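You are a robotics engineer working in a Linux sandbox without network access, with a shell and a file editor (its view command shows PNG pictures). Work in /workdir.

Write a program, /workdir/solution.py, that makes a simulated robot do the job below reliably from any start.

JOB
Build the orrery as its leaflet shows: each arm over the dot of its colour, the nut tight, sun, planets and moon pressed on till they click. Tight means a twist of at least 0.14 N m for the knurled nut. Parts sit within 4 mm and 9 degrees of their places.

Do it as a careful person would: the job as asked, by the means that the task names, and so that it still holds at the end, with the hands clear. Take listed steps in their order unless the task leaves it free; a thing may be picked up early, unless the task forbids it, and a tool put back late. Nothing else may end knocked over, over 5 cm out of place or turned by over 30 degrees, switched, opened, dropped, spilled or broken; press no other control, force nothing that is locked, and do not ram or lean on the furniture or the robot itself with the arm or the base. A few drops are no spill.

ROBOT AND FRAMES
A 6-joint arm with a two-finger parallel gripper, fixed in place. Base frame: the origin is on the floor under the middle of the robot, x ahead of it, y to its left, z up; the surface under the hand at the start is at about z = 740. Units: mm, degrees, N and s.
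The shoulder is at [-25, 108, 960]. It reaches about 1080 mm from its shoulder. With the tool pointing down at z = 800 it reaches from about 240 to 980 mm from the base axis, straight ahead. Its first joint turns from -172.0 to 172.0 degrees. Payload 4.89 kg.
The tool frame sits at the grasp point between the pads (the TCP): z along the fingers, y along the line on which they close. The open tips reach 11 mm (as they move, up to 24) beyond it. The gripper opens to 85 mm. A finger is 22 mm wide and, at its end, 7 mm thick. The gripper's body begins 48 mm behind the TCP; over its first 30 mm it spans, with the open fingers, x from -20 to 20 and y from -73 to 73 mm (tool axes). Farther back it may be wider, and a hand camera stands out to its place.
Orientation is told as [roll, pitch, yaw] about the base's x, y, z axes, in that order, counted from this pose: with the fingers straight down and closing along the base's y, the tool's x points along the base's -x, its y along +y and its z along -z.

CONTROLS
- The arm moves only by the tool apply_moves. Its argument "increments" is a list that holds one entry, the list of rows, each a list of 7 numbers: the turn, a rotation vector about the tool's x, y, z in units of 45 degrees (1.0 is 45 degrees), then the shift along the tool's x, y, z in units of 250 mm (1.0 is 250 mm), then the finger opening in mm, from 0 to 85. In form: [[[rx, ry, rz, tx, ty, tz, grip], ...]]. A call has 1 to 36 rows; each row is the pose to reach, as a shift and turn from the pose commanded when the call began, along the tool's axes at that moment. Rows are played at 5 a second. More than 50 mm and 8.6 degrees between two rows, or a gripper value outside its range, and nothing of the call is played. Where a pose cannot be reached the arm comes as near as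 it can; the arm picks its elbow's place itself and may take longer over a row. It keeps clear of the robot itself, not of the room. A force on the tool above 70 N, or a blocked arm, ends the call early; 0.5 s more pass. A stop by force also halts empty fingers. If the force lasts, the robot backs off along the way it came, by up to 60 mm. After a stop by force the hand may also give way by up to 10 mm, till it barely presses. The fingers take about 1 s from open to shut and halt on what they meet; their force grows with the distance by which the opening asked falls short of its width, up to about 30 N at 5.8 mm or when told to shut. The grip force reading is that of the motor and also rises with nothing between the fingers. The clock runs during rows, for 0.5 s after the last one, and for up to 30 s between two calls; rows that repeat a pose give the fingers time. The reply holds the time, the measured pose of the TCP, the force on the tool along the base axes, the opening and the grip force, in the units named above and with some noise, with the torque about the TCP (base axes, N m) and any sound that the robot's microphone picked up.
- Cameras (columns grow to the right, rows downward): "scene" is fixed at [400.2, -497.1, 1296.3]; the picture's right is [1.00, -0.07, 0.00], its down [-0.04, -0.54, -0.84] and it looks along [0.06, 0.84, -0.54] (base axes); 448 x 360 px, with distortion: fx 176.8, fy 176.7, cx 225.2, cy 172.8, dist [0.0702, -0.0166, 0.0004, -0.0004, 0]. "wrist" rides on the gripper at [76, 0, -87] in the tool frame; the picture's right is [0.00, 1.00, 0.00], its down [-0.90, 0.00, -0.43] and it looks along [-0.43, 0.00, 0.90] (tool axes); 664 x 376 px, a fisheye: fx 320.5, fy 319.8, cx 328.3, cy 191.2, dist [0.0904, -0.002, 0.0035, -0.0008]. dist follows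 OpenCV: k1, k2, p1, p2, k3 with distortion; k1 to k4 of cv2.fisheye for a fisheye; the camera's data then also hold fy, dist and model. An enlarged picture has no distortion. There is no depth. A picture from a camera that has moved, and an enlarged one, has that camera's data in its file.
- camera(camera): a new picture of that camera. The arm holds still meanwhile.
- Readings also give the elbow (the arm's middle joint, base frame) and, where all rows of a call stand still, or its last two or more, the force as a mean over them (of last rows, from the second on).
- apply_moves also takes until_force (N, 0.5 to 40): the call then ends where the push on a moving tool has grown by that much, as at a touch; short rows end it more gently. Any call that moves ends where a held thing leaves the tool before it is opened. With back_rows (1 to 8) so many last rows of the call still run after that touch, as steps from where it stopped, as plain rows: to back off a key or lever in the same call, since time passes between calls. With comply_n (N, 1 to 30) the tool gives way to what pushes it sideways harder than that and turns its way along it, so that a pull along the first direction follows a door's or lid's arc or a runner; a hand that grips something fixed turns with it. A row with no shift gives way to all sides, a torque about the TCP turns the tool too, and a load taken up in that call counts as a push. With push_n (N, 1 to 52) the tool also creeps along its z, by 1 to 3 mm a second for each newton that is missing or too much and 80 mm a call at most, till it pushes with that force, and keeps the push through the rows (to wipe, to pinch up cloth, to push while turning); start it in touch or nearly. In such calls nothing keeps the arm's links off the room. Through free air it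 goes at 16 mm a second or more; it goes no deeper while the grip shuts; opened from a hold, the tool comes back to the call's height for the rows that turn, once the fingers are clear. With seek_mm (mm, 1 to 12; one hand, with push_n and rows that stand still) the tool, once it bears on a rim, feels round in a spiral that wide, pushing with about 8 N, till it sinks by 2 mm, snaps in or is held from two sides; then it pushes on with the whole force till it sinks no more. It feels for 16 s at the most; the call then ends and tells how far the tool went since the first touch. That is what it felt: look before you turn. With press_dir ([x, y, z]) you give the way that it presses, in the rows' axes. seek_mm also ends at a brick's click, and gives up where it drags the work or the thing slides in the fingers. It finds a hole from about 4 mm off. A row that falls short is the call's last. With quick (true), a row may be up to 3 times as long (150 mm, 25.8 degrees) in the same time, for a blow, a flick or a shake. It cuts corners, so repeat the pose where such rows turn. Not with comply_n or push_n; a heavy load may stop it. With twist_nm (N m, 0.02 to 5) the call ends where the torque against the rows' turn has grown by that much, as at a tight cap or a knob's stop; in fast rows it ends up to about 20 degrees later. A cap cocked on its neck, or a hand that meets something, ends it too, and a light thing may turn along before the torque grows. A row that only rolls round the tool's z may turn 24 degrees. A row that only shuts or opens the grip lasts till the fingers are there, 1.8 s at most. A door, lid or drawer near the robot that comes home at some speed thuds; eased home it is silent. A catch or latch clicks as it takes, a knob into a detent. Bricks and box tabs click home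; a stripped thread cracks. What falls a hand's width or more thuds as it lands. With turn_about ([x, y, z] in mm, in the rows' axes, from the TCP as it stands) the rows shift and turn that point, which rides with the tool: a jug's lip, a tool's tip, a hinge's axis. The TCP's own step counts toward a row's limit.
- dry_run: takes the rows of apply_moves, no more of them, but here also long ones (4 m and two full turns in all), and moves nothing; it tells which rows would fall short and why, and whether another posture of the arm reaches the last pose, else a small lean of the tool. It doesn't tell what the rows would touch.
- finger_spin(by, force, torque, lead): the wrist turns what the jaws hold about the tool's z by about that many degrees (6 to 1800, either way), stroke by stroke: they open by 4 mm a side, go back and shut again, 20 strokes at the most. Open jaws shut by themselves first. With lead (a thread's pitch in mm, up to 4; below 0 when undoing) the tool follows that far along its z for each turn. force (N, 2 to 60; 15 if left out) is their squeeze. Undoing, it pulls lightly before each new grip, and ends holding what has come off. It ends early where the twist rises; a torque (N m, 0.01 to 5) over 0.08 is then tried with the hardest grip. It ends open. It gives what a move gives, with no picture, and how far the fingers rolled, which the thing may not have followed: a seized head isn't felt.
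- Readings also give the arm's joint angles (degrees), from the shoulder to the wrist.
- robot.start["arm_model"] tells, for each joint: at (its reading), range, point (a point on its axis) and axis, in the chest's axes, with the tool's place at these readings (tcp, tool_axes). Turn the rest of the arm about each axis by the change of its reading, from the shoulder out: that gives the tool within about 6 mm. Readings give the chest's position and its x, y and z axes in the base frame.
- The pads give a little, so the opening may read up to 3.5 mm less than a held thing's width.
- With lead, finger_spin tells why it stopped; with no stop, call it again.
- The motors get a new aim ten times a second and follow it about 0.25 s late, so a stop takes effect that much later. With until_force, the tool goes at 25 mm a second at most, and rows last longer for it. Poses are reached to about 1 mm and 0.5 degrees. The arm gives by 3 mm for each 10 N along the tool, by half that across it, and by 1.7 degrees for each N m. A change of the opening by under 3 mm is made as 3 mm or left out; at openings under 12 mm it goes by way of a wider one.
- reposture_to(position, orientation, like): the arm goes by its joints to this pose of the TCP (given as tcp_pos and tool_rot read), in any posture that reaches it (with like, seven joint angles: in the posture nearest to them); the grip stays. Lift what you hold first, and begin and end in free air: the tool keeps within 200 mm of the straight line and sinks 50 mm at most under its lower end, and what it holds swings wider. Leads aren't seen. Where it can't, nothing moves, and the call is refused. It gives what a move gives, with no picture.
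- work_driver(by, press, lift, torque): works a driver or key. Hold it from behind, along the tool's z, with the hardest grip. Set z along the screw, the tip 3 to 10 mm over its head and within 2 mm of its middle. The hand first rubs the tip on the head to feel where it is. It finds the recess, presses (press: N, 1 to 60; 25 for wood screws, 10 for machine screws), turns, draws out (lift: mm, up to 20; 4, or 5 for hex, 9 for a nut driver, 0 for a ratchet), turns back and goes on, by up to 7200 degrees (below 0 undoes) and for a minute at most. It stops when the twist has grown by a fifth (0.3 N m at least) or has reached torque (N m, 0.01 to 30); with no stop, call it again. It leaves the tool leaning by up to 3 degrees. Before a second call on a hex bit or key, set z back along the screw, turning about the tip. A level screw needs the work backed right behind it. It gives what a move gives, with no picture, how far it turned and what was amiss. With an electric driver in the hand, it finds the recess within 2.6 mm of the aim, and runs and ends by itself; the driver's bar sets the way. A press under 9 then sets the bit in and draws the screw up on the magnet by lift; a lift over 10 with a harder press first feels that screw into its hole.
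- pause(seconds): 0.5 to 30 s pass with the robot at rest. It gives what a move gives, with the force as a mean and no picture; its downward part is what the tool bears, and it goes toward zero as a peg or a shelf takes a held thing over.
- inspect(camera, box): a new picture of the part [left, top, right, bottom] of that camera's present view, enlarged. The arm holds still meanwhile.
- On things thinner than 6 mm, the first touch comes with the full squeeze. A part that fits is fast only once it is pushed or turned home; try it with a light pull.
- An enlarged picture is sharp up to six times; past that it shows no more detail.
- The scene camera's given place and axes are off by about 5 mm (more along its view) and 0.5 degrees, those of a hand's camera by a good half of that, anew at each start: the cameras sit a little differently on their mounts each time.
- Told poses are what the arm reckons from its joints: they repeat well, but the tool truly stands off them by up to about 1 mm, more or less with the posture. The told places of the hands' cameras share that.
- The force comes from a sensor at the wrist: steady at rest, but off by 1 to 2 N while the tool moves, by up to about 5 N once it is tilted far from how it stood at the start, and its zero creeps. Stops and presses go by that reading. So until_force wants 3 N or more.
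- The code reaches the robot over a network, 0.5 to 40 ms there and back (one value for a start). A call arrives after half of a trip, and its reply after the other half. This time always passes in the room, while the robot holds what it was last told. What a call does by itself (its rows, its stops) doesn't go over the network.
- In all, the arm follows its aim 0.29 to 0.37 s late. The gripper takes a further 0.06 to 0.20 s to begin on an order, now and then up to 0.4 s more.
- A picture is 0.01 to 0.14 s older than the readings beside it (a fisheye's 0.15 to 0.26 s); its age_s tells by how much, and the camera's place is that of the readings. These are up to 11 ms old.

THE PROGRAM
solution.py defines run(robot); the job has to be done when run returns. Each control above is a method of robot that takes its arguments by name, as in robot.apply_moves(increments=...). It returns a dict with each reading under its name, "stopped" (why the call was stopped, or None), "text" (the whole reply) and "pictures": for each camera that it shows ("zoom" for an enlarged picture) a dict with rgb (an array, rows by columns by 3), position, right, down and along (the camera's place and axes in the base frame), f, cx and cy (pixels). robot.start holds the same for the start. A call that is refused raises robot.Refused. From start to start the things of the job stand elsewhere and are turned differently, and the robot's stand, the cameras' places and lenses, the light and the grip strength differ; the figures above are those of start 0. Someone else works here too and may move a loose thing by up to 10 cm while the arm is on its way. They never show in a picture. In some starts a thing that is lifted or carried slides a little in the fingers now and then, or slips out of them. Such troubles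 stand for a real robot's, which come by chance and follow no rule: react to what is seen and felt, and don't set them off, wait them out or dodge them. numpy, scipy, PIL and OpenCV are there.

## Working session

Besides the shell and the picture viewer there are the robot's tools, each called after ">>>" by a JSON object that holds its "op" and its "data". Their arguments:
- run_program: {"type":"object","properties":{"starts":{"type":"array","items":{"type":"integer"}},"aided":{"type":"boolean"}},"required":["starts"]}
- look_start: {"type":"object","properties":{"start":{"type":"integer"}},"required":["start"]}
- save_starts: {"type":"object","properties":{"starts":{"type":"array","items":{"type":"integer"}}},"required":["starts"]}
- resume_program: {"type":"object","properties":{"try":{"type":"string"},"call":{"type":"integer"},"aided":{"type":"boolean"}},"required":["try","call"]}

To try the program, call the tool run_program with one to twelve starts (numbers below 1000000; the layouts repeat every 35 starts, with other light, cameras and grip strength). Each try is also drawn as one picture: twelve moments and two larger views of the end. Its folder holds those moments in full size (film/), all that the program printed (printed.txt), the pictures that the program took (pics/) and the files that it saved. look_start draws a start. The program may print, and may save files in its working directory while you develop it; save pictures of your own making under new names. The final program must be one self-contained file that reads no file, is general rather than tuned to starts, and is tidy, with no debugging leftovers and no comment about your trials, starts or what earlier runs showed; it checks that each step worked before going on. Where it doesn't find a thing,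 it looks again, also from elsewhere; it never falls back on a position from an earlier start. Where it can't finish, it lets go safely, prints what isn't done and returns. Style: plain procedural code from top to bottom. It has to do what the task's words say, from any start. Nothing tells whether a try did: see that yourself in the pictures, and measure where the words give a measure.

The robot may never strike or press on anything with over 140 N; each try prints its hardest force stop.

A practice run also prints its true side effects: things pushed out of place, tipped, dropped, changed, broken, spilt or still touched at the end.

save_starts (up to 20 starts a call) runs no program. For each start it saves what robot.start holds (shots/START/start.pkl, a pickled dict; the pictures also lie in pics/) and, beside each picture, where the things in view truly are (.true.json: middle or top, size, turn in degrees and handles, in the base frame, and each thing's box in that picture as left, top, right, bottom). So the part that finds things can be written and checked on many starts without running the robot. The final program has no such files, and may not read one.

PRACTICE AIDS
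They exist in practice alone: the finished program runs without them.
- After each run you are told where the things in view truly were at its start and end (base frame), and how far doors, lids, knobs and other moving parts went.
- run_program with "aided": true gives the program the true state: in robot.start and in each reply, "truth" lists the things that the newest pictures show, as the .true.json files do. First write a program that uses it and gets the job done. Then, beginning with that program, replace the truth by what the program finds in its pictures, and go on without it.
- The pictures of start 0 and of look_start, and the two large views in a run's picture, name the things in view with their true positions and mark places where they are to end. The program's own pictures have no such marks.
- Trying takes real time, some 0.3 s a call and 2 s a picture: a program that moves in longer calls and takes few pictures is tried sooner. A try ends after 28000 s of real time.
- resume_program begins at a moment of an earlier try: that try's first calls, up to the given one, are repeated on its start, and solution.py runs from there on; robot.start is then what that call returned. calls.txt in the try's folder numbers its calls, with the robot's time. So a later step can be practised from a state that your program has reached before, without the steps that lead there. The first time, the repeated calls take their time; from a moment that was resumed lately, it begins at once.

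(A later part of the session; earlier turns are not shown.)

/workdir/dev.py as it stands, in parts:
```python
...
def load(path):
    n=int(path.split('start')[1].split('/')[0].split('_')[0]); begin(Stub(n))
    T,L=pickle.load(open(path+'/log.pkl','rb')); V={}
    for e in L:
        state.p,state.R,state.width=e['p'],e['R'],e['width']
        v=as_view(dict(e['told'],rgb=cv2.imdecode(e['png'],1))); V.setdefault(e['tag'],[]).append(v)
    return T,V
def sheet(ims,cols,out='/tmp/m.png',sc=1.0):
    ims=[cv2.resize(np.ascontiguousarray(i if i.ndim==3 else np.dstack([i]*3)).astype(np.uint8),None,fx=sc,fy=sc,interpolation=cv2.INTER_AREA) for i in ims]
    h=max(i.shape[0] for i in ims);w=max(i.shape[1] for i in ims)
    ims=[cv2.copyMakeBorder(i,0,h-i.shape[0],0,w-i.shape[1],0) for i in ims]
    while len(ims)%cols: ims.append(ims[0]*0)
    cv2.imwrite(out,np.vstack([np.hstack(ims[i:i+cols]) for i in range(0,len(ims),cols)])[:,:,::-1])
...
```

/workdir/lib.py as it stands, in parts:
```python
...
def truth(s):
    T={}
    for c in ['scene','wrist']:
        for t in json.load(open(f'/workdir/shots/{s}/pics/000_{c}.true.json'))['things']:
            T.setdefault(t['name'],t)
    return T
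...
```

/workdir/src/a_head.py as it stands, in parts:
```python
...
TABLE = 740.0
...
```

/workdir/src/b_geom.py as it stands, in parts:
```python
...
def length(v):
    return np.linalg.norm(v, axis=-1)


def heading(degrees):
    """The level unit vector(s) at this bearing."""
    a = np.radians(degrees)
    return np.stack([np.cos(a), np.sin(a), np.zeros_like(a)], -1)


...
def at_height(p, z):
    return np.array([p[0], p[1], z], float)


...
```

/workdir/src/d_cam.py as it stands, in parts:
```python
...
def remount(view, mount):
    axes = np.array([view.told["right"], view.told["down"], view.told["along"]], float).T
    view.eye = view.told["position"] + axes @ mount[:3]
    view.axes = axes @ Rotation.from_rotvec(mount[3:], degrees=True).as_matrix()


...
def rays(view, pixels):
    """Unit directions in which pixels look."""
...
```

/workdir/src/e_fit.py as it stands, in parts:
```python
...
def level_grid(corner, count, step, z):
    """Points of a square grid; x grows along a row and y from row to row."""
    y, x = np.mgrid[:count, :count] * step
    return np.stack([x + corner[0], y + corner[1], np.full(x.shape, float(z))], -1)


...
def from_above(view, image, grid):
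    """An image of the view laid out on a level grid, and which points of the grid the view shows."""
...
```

```bash
cd /workdir && cat dev.py devlog.py build.py lib.py show.py; cat mh.py; cat m3.py m4.py; cat /tmp/g_map_old.py
```

```text
import glob,pickle,numpy as np,cv2,sys,time
np.set_printoptions(precision=2,suppress=True,linewidth=200)
from lib import *
for f in sorted(glob.glob('/workdir/src/[a-y]_*.py')): exec(compile(open(f).read(),f,'exec'))
class Stub:
    def __init__(s,n): s.start=start(n%35)
def load(path):
    n=int(path.split('start')[1].split('/')[0].split('_')[0]); begin(Stub(n))
    T,L=pickle.load(open(path+'/log.pkl','rb')); V={}
    for e in L:
        state.p,state.R,state.width=e['p'],e['R'],e['width']
        v=as_view(dict(e['told'],rgb=cv2.imdecode(e['png'],1))); V.setdefault(e['tag'],[]).append(v)
    return T,V
def sheet(ims,cols,out='/tmp/m.png',sc=1.0):
    ims=[cv2.resize(np.ascontiguousarray(i if i.ndim==3 else np.dstack([i]*3)).astype(np.uint8),None,fx=sc,fy=sc,interpolation=cv2.INTER_AREA) for i in ims]
    h=max(i.shape[0] for i in ims);w=max(i.shape[1] for i in ims)
    ims=[cv2.copyMakeBorder(i,0,h-i.shape[0],0,w-i.shape[1],0) for i in ims]
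    while len(ims)%cols: ims.append(ims[0]*0)
    cv2.imwrite(out,np.vstack([np.hstack(ims[i:i+cols]) for i in range(0,len(ims),cols)])[:,:,::-1])
def dots(im,uv,col=(0,255,255),r=1):
    for u in np.reshape(uv,(-1,2)):
        if np.all(np.abs(u)<5000): cv2.circle(im,(int(round(u[0]*16)),int(round(u[1]*16))),int(r*16),col,-1,cv2.LINE_AA,4)
    return im
TN={'gear':'gear wheel','nut':'knurled nut','sun':'yellow sun','moon':'white moon'}
def true_pose(T,part):
    t=T.get(TN.get(part.name,part.name))
    if t is None: return None
    c=np.array(t['centre'],float)
    if part.kind=='sphere':
        a=heading(t['yaw']+90)*np.sin(np.radians(t['tilt']))-UP*np.cos(np.radians(t['tilt']))
        return c-a*4.7,swing(UP,-a) if t['tilt']>0 else np.eye(3)
    if part.kind=='arm': c=c-heading(t['yaw'])*(t['size'][0]/2-13)
    return at_height(c,t['foot_top_z'][0]),turn(UP,t['yaw'])
def wood_of(v,b):
    uv=project(v,np.vstack([circle(at_height(b,TABLE),r)[:,:3] for r in (110,140,170,200)]))
    return np.median(sample(log_colours(v),uv)[shown(v,uv)],0)

import pickle,base64,time
np.set_printoptions(precision=2,suppress=True,linewidth=200)
LOG=[]; TRUE={}
class Spy:
    def __init__(s,r): s.r=r; s.n=0; s.start=r.start; s.Refused=r.Refused; s.note(r.start)
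    def note(s,x):
        if isinstance(x,dict):
            for t in x.get('truth',[]) or []: TRUE[t['name']]=t
    def __getattr__(s,k):
        f=getattr(s.r,k)
        def g(**a):
            x=f(**a); s.n+=1; s.note(x)
            if isinstance(x,dict):
                if x.get('stopped') and 'as much as was asked' not in x['stopped']: print('!!',s.n,x['stopped'][:150])
                for l in x.get('text','').split('\n'):
                    if 'sound' in l or 'hear' in l or 'click' in l: print('!!',s.n,l[:150],[k for k in x if 'sound' in k or 'hear' in k])
            return x
        return g
def keep(v,tag):
    LOG.append(dict(tag=tag,told={k:x for k,x in v.told.items() if k!='rgb'},png=cv2.imencode('.png',v.rgb)[1],p=v.p,R=v.R,width=v.width,mount=state.mount.copy(),call=state.robot.n))
    return v
def dump(): pickle.dump((TRUE,LOG),open('log.pkl','wb'))
def checkpoint(name):
    d={k:v for k,v in vars(state).items() if k not in('robot','reply')}
    pickle.dump((d,TRUE,state.robot.n),open(f'ck_{name}.pkl','wb')); print('checkpoint',name,'call',state.robot.n)
def dev_begin(robot):
    robot=Spy(robot)
    if SAVED:
        d,T,n=pickle.loads(base64.b64decode(SAVED)); vars(state).update(d); TRUE.update(T); robot.n=n; robot.note(robot.start)
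        state.robot=robot
        if 'tcp_pos' in robot.start: take_readings(robot.start)
    else: begin(robot)
def say(tag):
    r=state.reply; extra=[l for l in r['text'].split('\n') if not l.split(':')[0].strip() in ('time_s','tcp_pos','tool_rot','ft_force','wrist_torque','grip_width','gripper_force','joint angles','elbow','chest position','chest axes','mean force') and 'joints allow' not in l and 'stopped in' not in l]
    print(state.robot.n,tag,'p',state.p,'F',state.force,'T',np.array(r['wrist_torque']),'w',r['grip_width'],r['gripper_force'],'|',(r['stopped'] or '')[:70],'|',' / '.join(extra)[:400])
"""build.py main.py [state.pkl]: src/[a-y]_*.py + devlog + main -> solution.py"""
import sys,glob,base64
s=''.join(open(f).read() for f in sorted(glob.glob('src/[a-y]_*.py')))
s+=open('devlog.py').read()
if len(sys.argv)>2: s+='\nSAVED=%r\n'%base64.b64encode(open(sys.argv[2],'rb').read())
else: s+='\nSAVED=None\n'
s+=open(sys.argv[1]).read()
open('solution.py','w').write(s)
import json,pickle,numpy as np
def truth(s):
    T={}
    for c in ['scene','wrist']:
        for t in json.load(open(f'/workdir/shots/{s}/pics/000_{c}.true.json'))['things']:
            T.setdefault(t['name'],t)
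    return T
def start(s): return pickle.load(open(f'/workdir/shots/{s}/start.pkl','rb'))
"""show.py run cols scale [tags or idx...]"""
from dev import *
T,L=pickle.load(open(sys.argv[1]+'/log.pkl','rb'))[:2]
sel=sys.argv[4:]
ims=[]
for i,e in enumerate(L):
    if not sel or e['tag'] in sel or str(i) in sel:
        im=cv2.imdecode(e['png'],1); cv2.putText(im,f"{i} {e['tag']}",(5,25),0,0.9,(0,255,255),2); ims.append(im)
sheet(ims,int(sys.argv[2]),sc=float(sys.argv[3]))
def view_of(c,dist,yaw,lean,raised,rad,tag):
    p,R=viewing_pose(c,dist,yaw,lean,raised); assert reachable(p,R),(p,)
    move(p,R,rest=2); return keep(close_view(c,rad),tag)
def ring_fit(v,c,z,yaw,r=13):
    c=at_height(c,z); c=c+best_shift(v,circle(c,r),5)[0]
    return fit_outline([v],lambda y,v:np.vstack([circle(at_height(y,z),r),hexagon(at_height(y,z),12.4,y[2])]),[c[0],c[1],yaw])
def moved(outline,centre,M):
    return np.hstack([outline[:,:3]@M.T+centre,outline[:,3:]@M.T])
def in_hand(top,M):
    "top, M in tool frame"
    c=state.p+state.R@top; M=state.R@M
    v=keep(close_view(c,30),'hand'); O=np.vstack([circle(np.zeros(3),13),hexagon(np.zeros(3),12.4,0)])
    f=lambda y,v:moved(O,y[:3],Rotation.from_rotvec(y[3:],degrees=True).as_matrix()@M)
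    y,q=fit_outline([v],f,np.r_[c,0,0,0],(2.0,1.0,.5,.25))
    print('in hand',state.R.T@(y[:3]-c),state.R.T@y[3:],round(q,2))
    return state.R.T@(y[:3]-state.p),state.R.T@Rotation.from_rotvec(y[3:],degrees=True).as_matrix()@M
DOT={'purple':2,'orange':0,'red':4,'blue':1,'green':3,'black':5}
def view_of(c,dist,yaw,lean,raised,rad,tag):
    p,R=viewing_pose(c,dist,yaw,lean,raised); assert reachable(p,R),(p,)
    move(p,R,rest=2); return keep(close_view(c,rad),tag)
def ring_fit(v,c,z,yaw,r=13):
    c=at_height(c,z); c=c+best_shift(v,circle(c,r),5)[0]
    return fit_outline([v],lambda y,v:np.vstack([circle(at_height(y,z),r),hexagon(at_height(y,z),12.4,y[2])]),[c[0],c[1],yaw])
def moved(outline,centre,M):
    return np.hstack([outline[:,:3]@M.T+centre,outline[:,3:]@M.T])
def in_hand(top,M):
    "top, M in tool frame"
    c=state.p+state.R@top; M=state.R@M
    v=keep(close_view(c,30),'hand'); O=np.vstack([circle(np.zeros(3),13),hexagon(np.zeros(3),12.4,0)])
    f=lambda y,v:moved(O,y[:3],Rotation.from_rotvec(y[3:],degrees=True).as_matrix()@M)
    y,q=fit_outline([v],f,np.r_[c,0,0,0],(2.0,1.0,.5,.25))
    print('in hand',state.R.T@(y[:3]-c),state.R.T@y[3:],round(q,2))
    return state.R.T@(y[:3]-state.p),state.R.T@Rotation.from_rotvec(y[3:],degrees=True).as_matrix()@M
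DOT={'purple':2,'orange':0,'red':4,'blue':1,'green':3,'black':5}
def run(robot):
    dev_begin(robot)
    t=TRUE['orrery base']; b=at_height(t['centre'],DIAL); pan=bearing(b-state.arm.origin)
    move(at_height(state.p,1120))
    views=[view_of(b,d,pan+y,l,r,80,'base') for y,l,d,r in ((0,-5,290,0),(110,0,290,0),(-110,0,290,0),(0,-5,400,0),(60,0,300,20))]
    fits=[fit_dial(v,np.r_[b[:2],t['yaw']],8) for v in views]
    state.base,state.mount,rms=fit_mount(views,[f[0] for f in fits]); print(state.base,state.mount,rms)
    b=at_height(state.base,DIAL); pan=bearing(b-state.arm.origin)
    seat=780
    for name in ('gear wheel','purple arm','orange arm','red arm','blue arm','green arm','black arm'):
        t=TRUE[name]; c=np.array(t['centre']); arm='arm' in name; h=12 if arm else 10
        c=at_height(c-heading(t['yaw'])*(t['size'][0]/2-13)*arm,740+h)
        move(at_height(state.p,1000))
        v=view_of(c,290,bearing(c-state.arm.origin),0,0,45,name); y,q=ring_fit(v,c,c[2],t['yaw']); print(name,y,q)
        w=26 if arm else 54; lean=24 if name[:3] in ('pur','ora') else 0
        goal=state.base[2]+60*DOT[name.split()[0]] if arm else y[2]+wrapped(state.base[2]-y[2],60)
        dyaw=wrapped(goal-y[2])
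        yaw=(max if name[:3]=='bla' else min)((y[2]+90,y[2]-90),key=lambda a:max(abs(wrapped(a-pan)),abs(wrapped(a+dyaw-pan)))) if arm else pan
        R=tool_frame(yaw,lean); z=R[:,2]
        g=at_height(y,TABLE+(5.2 if arm else 2))-z*tip_reach(w)
        state.grip=w+10
        move(at_height(g,960),R); move(g+UP*15,R); move(g,R,step=10,until_force=5); 
        set_grip(0); top,M=state.R.T@(at_height(y,740+h)-state.p),state.R.T@turn(UP,y[2])
        move(at_height(g,800),R,step=15,rest=2); 
        move(at_height(g,960),R)
        R=turn(UP,dyaw)@R
        eye=at_height(b,1050)-heading(yaw+dyaw)*(-15+2.5*lean)
        move(eye-R@state.lens.eye,R,rest=2); v=keep(close_view(b,70),'dial'); f=fit_dial(v,state.base,4); print('dial',f)
        top,M=in_hand(top,M)
        R=turn(UP,goal)@M.T; at=lambda zb:at_height(f[0],zb+h)-R@top
        move(at(892),R); move(at(868),R,step=6,until_force=6,rest=2)
        checkpoint(name.split()[0])
        if arm:
            stand(30,push_n=8,comply_n=2,press_dir=-UP); stand(8,push_n=8,comply_n=2,press_dir=-UP); say('push'); print('bottom',(state.p+state.R@top)-UP*h,seat)
        else: move(at(822),R,step=4,comply_n=2); say('slide')
        set_grip(w+10)
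        move(at_height(state.p,950),rest=2); seat+=h
    checkpoint('arms')
    t=TRUE['knurled nut']; c=at_height(t['centre'],752); move(at_height(state.p,1000))
    v=view_of(c,290,bearing(c-state.arm.origin),0,0,45,'nut'); c=c+best_shift(v,circle(c,3),5)[0]
    y,q=fit_outline([v],lambda y,v:np.vstack([circle(at_height(y,752),y[2]),circle(at_height(y,752),y[3])]),[c[0],c[1],3,13.2]); print(y,q)
    R=tool_frame(pan); g=at_height(y,742+tip_reach(27)); state.grip=37
    move(at_height(g,960),R); move(g+UP*15,R); move(g,R,step=10,until_force=5); set_grip(0); say('grip')
    move(at_height(g,960),R); top=np.array([0,0,tip_reach(27)-10])
    move(at_height(b,930),R,rest=2); keep(close_view(state.p+state.R@top,30),'hand')
    move(at_height(b,888+12)-R@top,R,rest=2); keep(close_view(state.p+state.R@top,30),'hand'); checkpoint('nut')
    stand(10,push_n=5,comply_n=2); say('touch'); print('bottom',(state.p+state.R@top)-UP*12); keep(close_view(state.p+state.R@top,30),'hand')
    for i in range(3):
        take_readings(state.robot.finger_spin(by=720,force=20,torque=0.2,lead=1.0)); say('spin'); print('bottom',(state.p+state.R@top)-UP*12,np.array(state.reply['tool_rot'])); keep(close_view(state.p+state.R@top,30),'hand'); print(TRUE['knurled nut'])
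    dump()
exec_marker=0
BALL={'yellow sun':(18,8),'orange planet':(15,6),'blue planet':(10.5,6),'green planet':(10,6),'red planet':(8,6),'black planet':(7,6),'white moon':(6,6)}
def shape(name,c,a,v):
    r,s=BALL[name]; e=c+a*(r+9.6)
    o=np.vstack([rod_sides(e-a*8,e-a*1,s,v.eye),arc(e,s,a,(v.eye-e)*np.sign(1e-9+1),80),arc(e,s,a,e-v.eye,80)])
    rim=ball_rim(c,r,v.eye); return np.vstack([rim,o])
def fit_planet(name,vs,c,a,doubt=5):
    u,w=across(a); f=lambda y,v:shape(name,y[:3],unit(a+(u*y[3]+w*y[4])/57.3),v)
    y,q=fit_outline(vs,f,np.r_[c,0,0],(2,1.2,.6,.4),doubt=np.array([doubt]*3+[15,15]))
    return y[:3],unit(a+(u*y[3]+w*y[4])/57.3),q
def look(name,c,a):
    az=bearing(c-state.arm.origin); move(at_height(state.p,max(state.p[2],930)))
    vs=[view_of(c,270,az+s,0,0,45,name) for s in (45,-45)]
    sh=best_shift(vs[0],shape(name,c,a,vs[0]),5)[0]
    c,a,q=fit_planet(name,vs,c+sh,a); print('look',name,c,a,round(q,2),TRUE[name]['tilt']); return c,a
def pick(name,c,a,R,u,v):
    r=BALL[name][0]; w=2*r
    g=c+R[:,2]*(u-tip_reach(w))+R[:,0]*(11-v); state.grip=w+10
    move(at_height(g,930),R); move(g+UP*12,R); move(g,R,step=6,until_force=5); set_grip(0); say('grip')
    hc,ha=state.R.T@(c-state.p),state.R.T@a
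    move(g+UP*60,R,step=20,rest=2)
    vw=keep(close_view(state.p+state.R@hc,32),'hand'); c2,a2,q=fit_planet(name,[vw],state.p+state.R@hc,state.R@ha,2)
    print('in hand',hc,state.R.T@(c2-state.p),ha,state.R.T@a2,round(q,2),TRUE[name]['tilt'])
    return state.R.T@(c2-state.p),state.R.T@a2
def put(name,hc,R,c):
    g=c-R@hc; move(at_height(state.p,930)); move(at_height(g,930),R); move(g+UP*8,R); move(g-UP*3,R,step=2,until_force=3,rest=2); say('put'); print(state.p+state.R@hc-c)
    keep(close_view(state.p+state.R@hc,32),'hand')
    set_grip(2*BALL[name][0]+10); move(state.p-state.R[:,2]*30,step=15); move(at_height(state.p,930))
def run(robot):
    dev_begin(robot)
    t=TRUE['orrery base']; b=at_height(t['centre'],DIAL); pan=bearing(b-state.arm.origin)
    move(at_height(state.p,1120))
    views=[view_of(b,d,pan+y,l,r,80,'base') for y,l,d,r in ((0,-5,290,0),(110,0,290,0),(-110,0,290,0),(0,-5,400,0),(60,0,300,20))]
    fits=[fit_dial(v,np.r_[b[:2],t['yaw']],8) for v in views]
    state.base,state.mount,rms=fit_mount(views,[f[0] for f in fits]); print(state.base,state.mount,rms)
    S=np.array([560,30,0.])
    for name,c,yaw,el,arm,rad in (('white moon',[825.9,255.6,745.5],350,-2,'blue arm',116),('orange planet',[637.3,-86.7,753.3],260,-21,'orange arm',123),('red planet',[747.6,-56.4,747],172,-8,'red arm',103)):
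      try:
        r=BALL[name][0]; L=r+9.6
        a=heading(yaw)*np.cos(np.radians(el))+UP*np.sin(np.radians(el)); c,a=look(name,np.array(c),a)
        yaw=bearing(a)+180*(abs(wrapped(bearing(a)-pan))>90)
        hc,ha=pick(name,c,a,tool_frame(yaw),0.9*r-1.5,11)
        R=turn(UP,0-bearing(state.R@ha))@state.R; a=R@ha; c=at_height(S,740+.9*r); put(name,hc,R,c)
        c,a=look(name,c,a); phi=38; lean=90-phi+np.degrees(np.arcsin(a[2])); l=np.radians(lean)
        u=(c[2]-741.3)/(np.cos(l)+np.sin(l)); print('lean',lean,'u',u)
        R=tool_frame(bearing(a)+180,lean)
        if not reachable(c,R): R=tool_frame(bearing(a)-180,lean)
        hc,ha=pick(name,c,a,R,u,u)
        R=tool_frame(0,-phi); R=swing(R@ha,-UP)@R; c=at_height(S,740+L); put(name,hc,R,c)
        c,a=look(name,c,-UP)
        hc,ha=pick(name,c,a,tool_frame(0),min(r,8),11)
        t=TRUE[arm]; hub=np.array(t['centre'])-heading(t['yaw'])*(t['size'][0]/2-13); pin=at_height(hub+heading(t['yaw'])*rad,t['foot_top_z'][1])
        R=tool_frame(10); R=swing(R@ha,-UP)@R; move(at_height(state.p,950))
        vs=[]
        for dy in (-50,50):
            R2=turn(UP,dy)@R; move(pin+UP*(L+50)-R2@hc,R2,rest=2); vs.append(keep(close_view(pin-UP*8,25),'pin'))
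        f=lambda y,v:np.vstack([circle(y[:3]-UP*y[3],y[4]),rod_sides(y[:3]-UP*1.5,y[:3]-UP*6,y[5],v.eye,6),circle(y[:3],y[6],count=12)])
        y0=np.r_[pin,9,6,2,1.2]; y0[:3]+=best_shift(vs[0],f(y0,vs[0]),5)[0]
        y,q=fit_outline(vs,f,y0,(1.5,1,.6,.3)); print('pin',pin,y,q); pin=y[:3]
        move(pin+UP*(L+3)-R@hc,R,rest=2); keep(close_view(pin,25),'press')
        for n in (3,6,10,15,20,30):
            stand(8,push_n=n,comply_n=2); say(f'push{n}'); print('end-pin',state.p+state.R@(hc+ha*L)-pin)
            if n in(3,30): keep(close_view(pin,25),'press')
        set_grip(2*r+10); move(state.p+UP*50,rest=2); keep(close_view(pin,30),'done'); print(TRUE[name])
      except Exception as e:
        import traceback; traceback.print_exc()
    dump()
# ---------------------------------------------------------------- the height of what stands on the table

CELL = 2.0
MAP_HALF = 760.0
CLUTTER_HEIGHT, LEAFLET_HEIGHT = 130.0, 340.0


def disc(radius):
    size = 2 * int(round(radius)) + 1
    return cv2.getStructuringElement(cv2.MORPH_ELLIPSE, (size, size))


def level_grid(corner, count, step, z):
    """Points of a square grid; x grows along a row and y from row to row."""
    y, x = np.mgrid[:count, :count] * step
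    return np.stack([x + corner[0], y + corner[1], np.full(x.shape, float(z))], -1)


def tints(view):
    """For each pixel: how much redder, bluer and brighter it is than the table (logarithms)."""
    if not hasattr(view, "tint"):
        logs = np.log(cv2.GaussianBlur(view.rgb.astype(np.float32), (0, 0), 0.8) + 6)
        tint = np.stack([logs[..., 0] - logs[..., 1], logs[..., 2] - logs[..., 1], logs.mean(-1)], -1)
        coarse = tint[::6, ::6].reshape(-1, 3)
        brown = coarse[(coarse[:, 0] > 0.08) & (coarse[:, 0] < 0.5) & (coarse[:, 1] > -0.33) & (coarse[:, 1] < 0)
                       & (coarse[:, 2] > 3.7) & (coarse[:, 2] < 5.2)]
        brown = brown if len(brown) > 50 else coarse
        tries = brown[::max(1, len(brown) // 150)]
        near = length((tries[:, None] - brown) / [0.04, 0.04, 0.3]) < 1
        view.tint = tint - np.median(brown[near[near.sum(1).argmax()]], 0)
    return view.tint


def table_mask(view):
    tint = tints(view)
    return (length(tint[..., :2]) < 0.085) & (tint[..., 2] > -0.75) & (tint[..., 2] < 0.42)


def paper_mask(view):
    tint = tints(view)
    paper = ((tint[..., 0] < -0.07) & (tint[..., 1] > 0.02) & (tint[..., 2] > 0.0)).astype(np.uint8)
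    paper = cv2.morphologyEx(cv2.morphologyEx(paper, cv2.MORPH_CLOSE, disc(3)), cv2.MORPH_OPEN, disc(5))
    count, labels, stats, _ = cv2.connectedComponentsWithStats(paper)
    sheets = np.zeros_like(paper)
    for i in range(1, count):
        if stats[i, cv2.CC_STAT_AREA] > 1500:
            cv2.fillConvexPoly(sheets, cv2.convexHull(cv2.findNonZero((labels == i).astype(np.uint8))), 1)
    return cv2.dilate(sheets, disc(3)) > 0


def shadow_on_levels(view, mask, levels):
    """For each level, which cells of the map a mask of the picture covers."""
    count, step = int(MAP_HALF / CELL), 2 * CELL
    wide = level_grid(view.eye[:2] - 900, 600, 3.0, TABLE)
    pixels = project(view, wide)
    flat = (sample(mask.astype(np.float32), pixels) > 0.5) & in_picture(view, pixels, 2)
    covered = []
    for height in levels:
        scale = (view.eye[2] - TABLE) / (view.eye[2] - TABLE - height)
        offset = ((state.corner - view.eye[:2]) * scale + 900) / 3.0
        warp = np.array([[scale * step / 3.0, 0, offset[0]], [0, scale * step / 3.0, offset[1]]])
        covered.append(cv2.warpAffine(flat.astype(np.uint8), warp, (count, count),
                                      flags=cv2.INTER_NEAREST | cv2.WARP_INVERSE_MAP))
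    return np.array(covered)


def carve_clutter(views, solids):
    """Maps how high other things may stand: wherever no view sees past to the table or to a known solid."""
    levels = np.r_[0:60:4.0, 60:LEAFLET_HEIGHT:10.0]
    to_table, on_paper, off_paper = 0, 0, 0
    for view in views:
        pixels = np.mgrid[:view.rgb.shape[0], :view.rgb.shape[1]][::-1].transpose(1, 2, 0)
        clear = ~behind_fingers(view, view.eye + 400 * rays(view, pixels)) & (tints(view)[..., 2] > -1.1)
        known = np.zeros(view.rgb.shape[:2], np.uint8)
        for points in solids:
            cv2.fillConvexPoly(known, cv2.convexHull(project(view, points).round().astype(np.int32)), 1)
        table = (table_mask(view) | (cv2.dilate(known, disc(3)) > 0)) & clear
        table = cv2.morphologyEx(table.astype(np.uint8), cv2.MORPH_OPEN, disc(3)) > 0
        paper = paper_mask(view)
        to_table = to_table + shadow_on_levels(view, table, levels)
        on_paper = on_paper + shadow_on_levels(view, paper & clear, levels)
        off_paper = off_paper + shadow_on_levels(view, clear & ~paper, levels)
    leaflet = (on_paper >= 2) & (off_paper == 0)
    solid = (to_table == 0) & (leaflet | (levels < CLUTTER_HEIGHT)[:, None, None])
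    standing = np.cumprod(solid, 0) | leaflet
    heights = (standing * np.r_[levels[1:], LEAFLET_HEIGHT][:, None, None]).max(0).astype(np.float32)
    state.clutter = TABLE + cv2.resize(heights, None, fx=2, fy=2, interpolation=cv2.INTER_NEAREST)
    return to_table
```

```bash
cd /workdir && cat collect.py t_det.py t_map.py; python - <<'E'
from lib import *
T=truth(3)
for k,v in T.items(): print(k,v)
E
```

```text
import pickle
def keep(v,tag):
    LOG.append(dict(tag=tag,told={k:x for k,x in v.told.items() if k!='rgb'},png=cv2.imencode('.png',v.rgb)[1],p=v.p,R=v.R,width=v.width))
LOG=[]
def run(robot):
    begin(robot)
    T={t['name']:t for t in robot.start['truth']}
    def note(r):
        for t in r.get('truth',[]): T[t['name']]=t
    b=np.array(T['orrery base']['centre'],float); b[2]=763.5
    pan=bearing(b-state.arm.origin)
    move(at_height(state.p,1120))
    for radius,spin,lean,offs in ((420,0,5,(44,22,0,-22,-44)),(800,150,22,(-30,-15,0,15,30))):
        for o in offs:
            R=tool_frame(pan+o+spin,lean); eye=at_height(state.arm.origin+heading(pan+o)*radius,1210)
            p=eye-R@state.lens.eye
            assert reachable(p,R)
            move(p,R,rest=2)
            r=robot.camera(camera='wrist'); note(r); keep(as_view(r['pictures']['wrist']),'wide')
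            keep(as_view(robot.inspect(camera='wrist',box=[158,0,498,340])['pictures']['zoom']),'survey')
    for yaw,lean,dist,raised in ((0,-5,290,0),(110,0,290,0),(-110,0,290,0),(0,-5,400,0),(60,0,300,20),(-60,0,300,20)):
        p,R=viewing_pose(b,dist,pan+yaw,lean,raised)
        if not reachable(p,R): print('skip',yaw); continue
        move(p,R,rest=2); keep(close_view(b,80),'base')
    for n,t in sorted(T.items(),key=lambda kv:bearing(kv[1]['centre'])):
        if n.split()[-1] not in ('wheel','arm','planet','sun','moon','nut'): continue
        c=np.array(t['centre']); rad=45
        if 'arm' in n:
            c=at_height(c-heading(t['yaw'])*(t['size'][0]/2-13),752)
        az=bearing(c-state.arm.origin)
        for side in ((0,) if 'arm' in n else (45,-45)):
            for lean in (0,-10,-20,-30):
                p,R=viewing_pose(c,290,az+side,lean)
                if reachable(p,R,15): break
            p[2]=max(p[2],915)
            move(p,R,rest=2); keep(close_view(c,rad),n)
    pickle.dump((T,LOG),open('log.pkl','wb'))
from dev import *
MOUNT=pickle.load(open('mount.pkl','rb')); BASE=pickle.load(open('base.pkl','rb'))
for n in (2,3,7,13,24):
    T,V=load(f'runs/011_start{n}'); b=BASE[n]
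    t0=time.time(); print(n,b,[spot_dial(v,on_level(v,v.centre,DIAL),480) for v in V['wide'][1:4]],time.time()-t0)
    for v in sum(V.values(),[]): remount(v,MOUNT[n])
    state.base=b[[0,1,3]]; state.wood=wood_of(V['wide'][2],b); state.dots=read_dots(V['base'],state.base); print(state.dots)
    state.parts=make_parts()
    for p in state.parts.values():
        t0=time.time(); S=sightings(V['survey'],p,b,560); tp=true_pose(T,p)
        if S: p.at,p.axes=S[0].at,turn(UP,S[0].yaw)
        print(f'  {p.name:14s}',[(round(float(s.score),2),round(length((s.at-tp[0])[:2]))) for s in S[:4]],round(time.time()-t0,1))
from dev import *
MOUNT=pickle.load(open('mount.pkl','rb')); BASE=pickle.load(open('base.pkl','rb'))
ims=[];ms=[]
for n in (2,3,7,13,24):
    T,V=load(f'runs/011_start{n}')
    for v in sum(V.values(),[]): remount(v,MOUNT[n])
    state.corner=BASE[n][:2]-MAP_HALF; t0=time.time()
    tt=carve_clutter(V['wide'],[]); print(time.time()-t0)
    im=cv2.applyColorMap(np.clip((state.clutter-TABLE)**.5*13.8,0,255).astype(np.uint8),cv2.COLORMAP_TURBO)[:,:,::-1]
    ims.append(im[::-1])
    for v in (V['wide'][1],V['wide'][7]):
        m=v.rgb.copy(); m[table_mask(v)]//=3; m[paper_mask(v),2]=0; ms.append(m)
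sheet(ims,3,sc=0.66); sheet(ms[:9],3,'/tmp/n.png',0.75)
orrery base {'name': 'orrery base', 'centre': [637.0, 283.0, 812.0], 'size': [156.0, 156.0, 145.0], 'yaw': -45.0, 'tilt': 0, 'foot_top_z': [740.0, 885.0], 'box': [194, 143, 227, 179]}
gear wheel {'name': 'gear wheel', 'centre': [686.0, -115.0, 745.0], 'size': [54.0, 54.0, 10.0], 'yaw': -147.0, 'tilt': 0, 'foot_top_z': [740.0, 750.0], 'box': [257, 126, 267, 133]}
purple arm {'name': 'purple arm', 'centre': [524.0, 403.0, 786.0], 'size': [166.0, 26.0, 92.0], 'yaw': 72.0, 'tilt': 0, 'foot_top_z': [740.0, 832.0], 'box': [181, 186, 221, 202]}
orange arm {'name': 'orange arm', 'centre': [442.0, 460.0, 780.0], 'size': [146.0, 26.0, 80.0], 'yaw': -149.0, 'tilt': 0, 'foot_top_z': [740.0, 820.0], 'box': [184, 207, 220, 223]}
red arm {'name': 'red arm', 'centre': [429.0, 570.0, 774.0], 'size': [126.0, 26.0, 68.0], 'yaw': 45.0, 'tilt': 0, 'foot_top_z': [740.0, 808.0], 'box': [160, 224, 197, 240]}
blue arm {'name': 'blue arm', 'centre': [443.0, 236.0, 768.0], 'size': [136.0, 26.0, 56.0], 'yaw': -32.0, 'tilt': 0, 'foot_top_z': [740.0, 796.0], 'box': [241, 168, 250, 200]}
green arm {'name': 'green arm', 'centre': [724.0, 456.0, 762.0], 'size': [92.0, 26.0, 43.0], 'yaw': -140.0, 'tilt': 0, 'foot_top_z': [740.0, 783.0], 'box': [158, 168, 178, 176]}
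black arm {'name': 'black arm', 'centre': [789.0, 335.0, 756.0], 'size': [76.0, 26.0, 31.0], 'yaw': 97.0, 'tilt': 0, 'foot_top_z': [740.0, 771.0], 'box': [177, 149, 190, 159]}
purple planet {'name': 'purple planet', 'centre': [581.0, 155.0, 755.0], 'size': [40.0, 39.0, 31.0], 'yaw': -75.0, 'tilt': 0, 'foot_top_z': [740.0, 771.0], 'box': [234, 156, 242, 162]}
orange planet {'name': 'orange planet', 'centre': [637.0, -91.0, 752.0], 'size': [30.0, 29.0, 39.0], 'yaw': -58.0, 'tilt': 69, 'foot_top_z': [728.0, 777.0], 'box': [263, 131, 269, 137]}
red planet {'name': 'red planet', 'centre': [743.0, -56.0, 747.0], 'size': [16.0, 15.0, 25.0], 'yaw': 82.0, 'tilt': 82, 'foot_top_z': [738.0, 756.0]}
blue planet {'name': 'blue planet', 'centre': [927.0, 115.0, 749.0], 'size': [21.0, 20.0, 30.0], 'yaw': -172.0, 'tilt': 76, 'foot_top_z': [735.0, 762.0]}
white moon {'name': 'white moon', 'centre': [831.0, 255.0, 746.0], 'size': [12.0, 11.0, 21.0], 'yaw': -103.0, 'tilt': 88, 'foot_top_z': [739.0, 752.0]}
black planet {'name': 'black planet', 'centre': [720.0, 366.0, 746.0], 'size': [14.0, 13.0, 23.0], 'yaw': 3.0, 'tilt': 85, 'foot_top_z': [739.0, 754.0]}
knurled nut {'name': 'knurled nut', 'centre': [586.0, 513.0, 746.0], 'size': [27.0, 27.0, 12.0], 'yaw': -38.0, 'tilt': 0, 'foot_top_z': [740.0, 752.0], 'box': [168, 195, 176, 201]}
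yellow sun {'name': 'yellow sun', 'centre': [707.0, 229.0, 758.0], 'size': [36.0, 34.0, 45.0], 'yaw': 177.0, 'tilt': 105, 'foot_top_z': [735.0, 780.0], 'box': [206, 148, 215, 154]}
```

View /workdir/start0/pics/000_wrist.png

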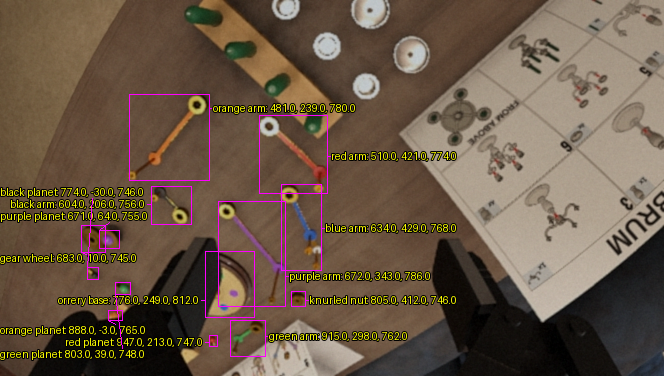

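```bash
cd /workdir && python - <<'E'
from dev import *
MOUNT=pickle.load(open('mount.pkl','rb')); BASE=pickle.load(open('base.pkl','rb'))
ims=[]
for n in (2,3,7,13,24):
    T,V=load(f'runs/011_start{n}'); b=BASE[n]
    for v in sum(V.values(),[]): remount(v,MOUNT[n])
    grid=level_grid(b[:2]-640,640,2.0,TABLE)
    acc=0;w=0
    for v in V['wide']:
        im,free=from_above(v,v.rgb.astype(np.float32),grid)
        ww=free/(length((grid-v.eye)[...,:2])+100)**6
        acc=acc+im*ww[...,None]; w=w+ww
    ims.append((acc/np.maximum(w,1e-30)[...,None])[::-1])
sheet(ims,3,sc=1.0)
E
```

```text
(no output)
```

View /tmp/m.png

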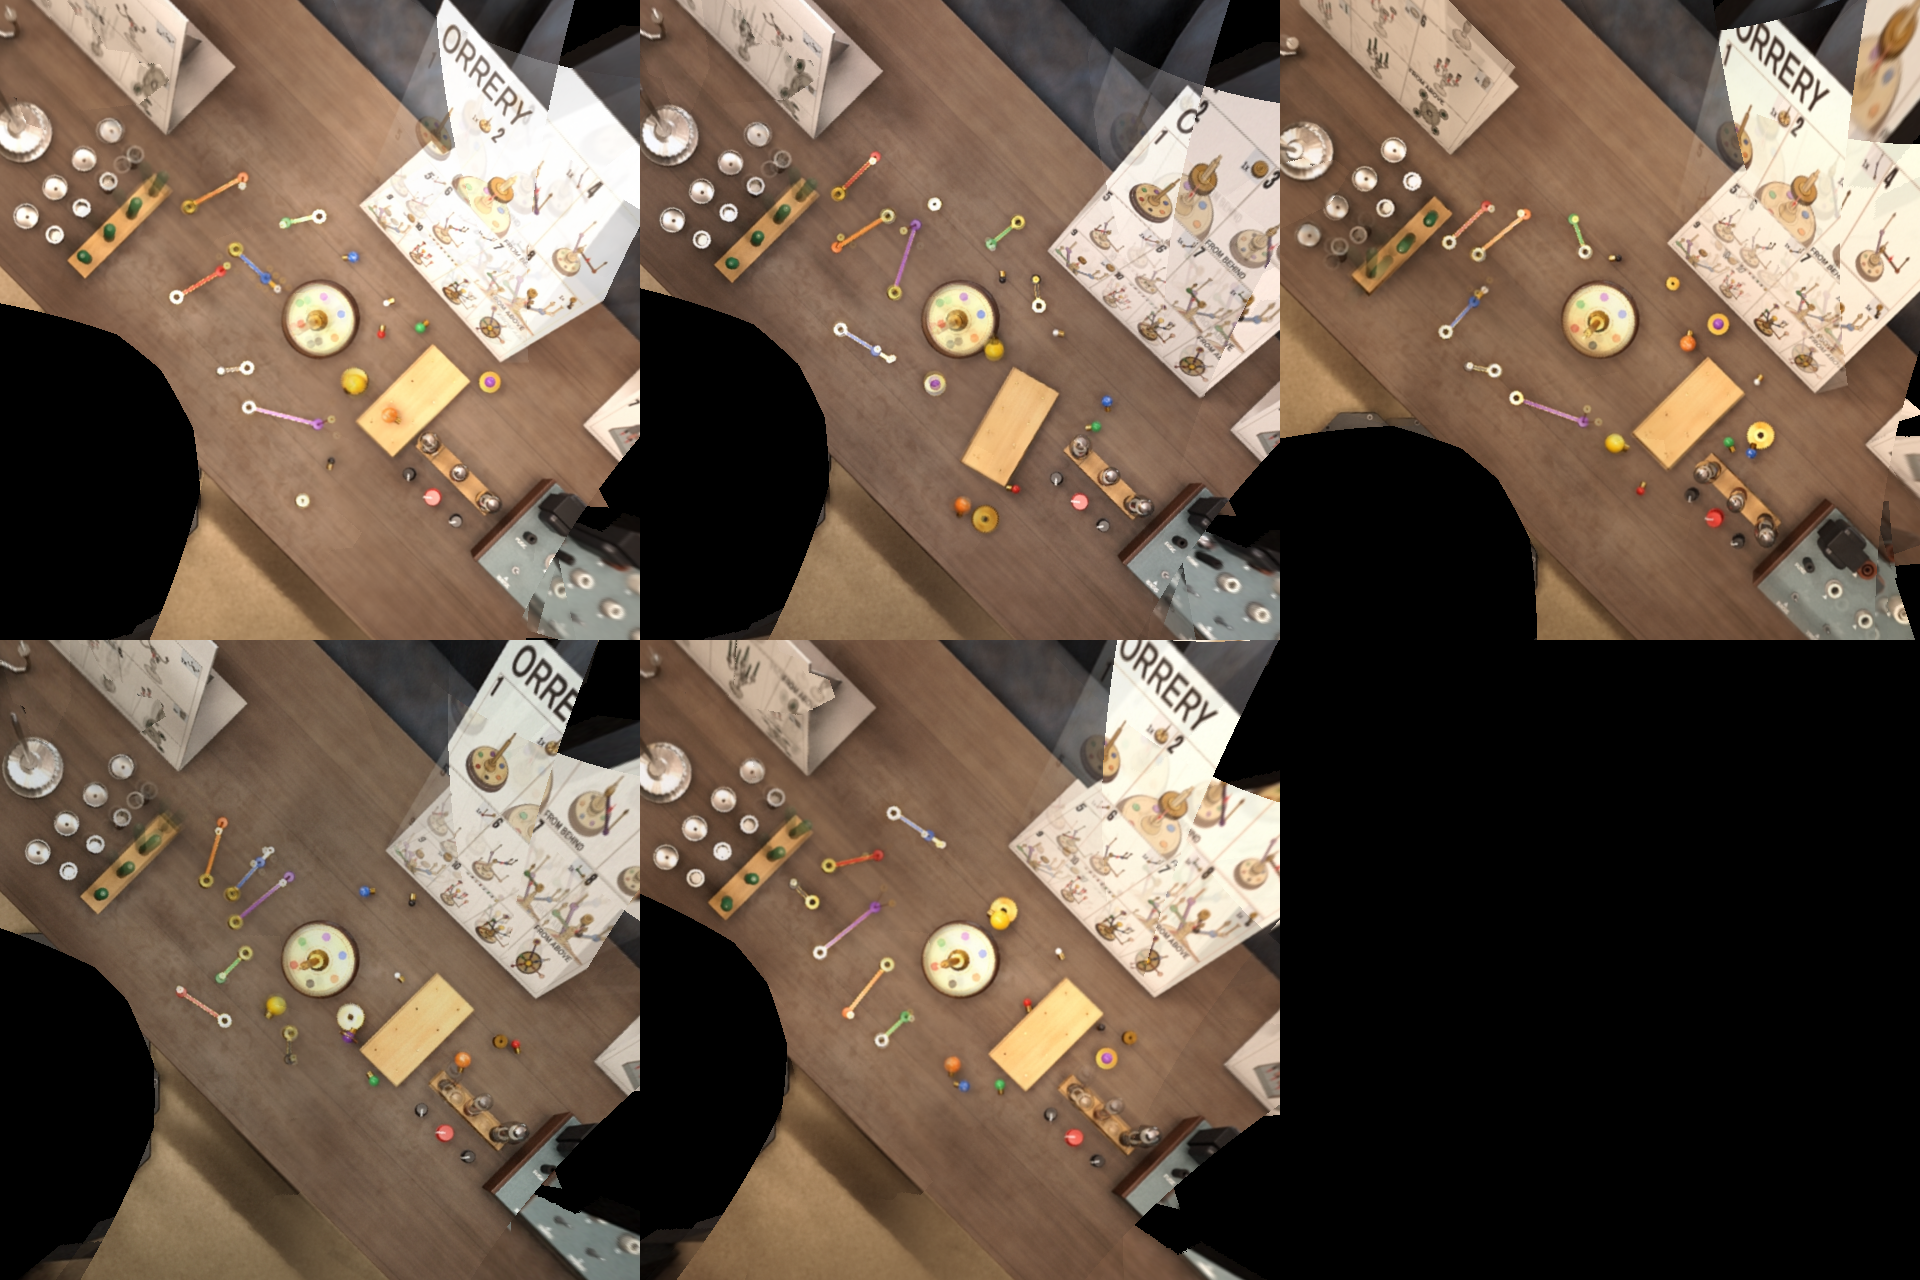

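```bash
cd /workdir && python - <<'E'
from dev import *
MOUNT=pickle.load(open('mount.pkl','rb')); BASE=pickle.load(open('base.pkl','rb'))
T,V=load('runs/011_start2')
ims=[V['orange planet'][0].rgb,V['yellow sun'][0].rgb]
T,V=load('runs/011_start24')
ims+=[V['red planet'][0].rgb,V['black planet'][0].rgb]
T,V=load('runs/011_start13')
ims+=[V['purple planet'][0].rgb,V['black planet'][0].rgb,V['orange planet'][0].rgb,V['base'][0].rgb]
print([i.shape for i in ims])
ims=[cv2.resize(i,(400,400)) for i in ims]
sheet(ims,4)
for v in sum(V.values(),[]): remount(v,MOUNT[13])
# leaflet points by SIFT
s=cv2.SIFT_create(); P=[]
for a,b in ((6,7),(7,8),(1,2),(2,3)):
    A,B=V['wide'][a],V['wide'][b]
    ka,da=s.detectAndCompute(A.rgb,None); kb,db=s.detectAndCompute(B.rgb,None)
    for m,n in cv2.BFMatcher().knnMatch(da,db,k=2):
        if m.distance<.7*n.distance:
            r1,r2=rays(A,ka[m.queryIdx].pt),rays(B,kb[m.trainIdx].pt)
            t=np.linalg.lstsq(np.c_[r1,-r2],B.eye-A.eye,rcond=None)[0]
            p1,p2=A.eye+r1*t[0],B.eye+r2*t[1]
            if length(p1-p2)<2 and t[0]>0: P.append(p1)
P=np.array(P)-at_height(BASE[13],TABLE); u=P@heading(45); w=P@heading(135)
k=(u>150)&(abs(w)<250)
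print(np.c_[u[k],w[k],P[k,2]][np.argsort(u[k])][::4].round().tolist())
E
```

```text
[(664, 664, 3), (664, 664, 3), (664, 664, 3), (664, 664, 3), (664, 664, 3), (664, 664, 3), (664, 664, 3), (664, 664, 3)]
[[167.0, 24.0, 12.0], [242.0, 8.0, 5.0], [250.0, -4.0, 18.0], [250.0, 47.0, 19.0], [251.0, 22.0, 16.0], [251.0, 45.0, 27.0], [252.0, -4.0, 16.0], [253.0, 13.0, 15.0], [255.0, -9.0, 32.0], [258.0, 35.0, 33.0], [259.0, -8.0, 27.0], [260.0, 36.0, 34.0], [261.0, 24.0, 42.0], [262.0, -42.0, 35.0], [262.0, -21.0, 35.0], [263.0, 13.0, 35.0], [264.0, 8.0, 39.0], [264.0, -79.0, 38.0], [266.0, 31.0, 46.0], [267.0, 29.0, 52.0], [268.0, -167.0, 42.0], [269.0, -191.0, 47.0], [270.0, -99.0, 47.0], [271.0, -8.0, 47.0], [274.0, -31.0, 55.0], [275.0, -77.0, 56.0], [277.0, -93.0, 59.0], [279.0, -43.0, 62.0], [280.0, 33.0, 64.0], [287.0, -98.0, 64.0], [287.0, 46.0, 83.0], [291.0, -89.0, 83.0], [294.0, 47.0, 86.0], [303.0, 29.0, 107.0], [305.0, 19.0, 108.0], [309.0, -89.0, 111.0], [311.0, -99.0, 116.0], [312.0, 9.0, 120.0], [315.0, -86.0, 123.0], [318.0, -105.0, 129.0], [331.0, -46.0, 153.0], [334.0, 48.0, 159.0], [338.0, -43.0, 167.0]]
```

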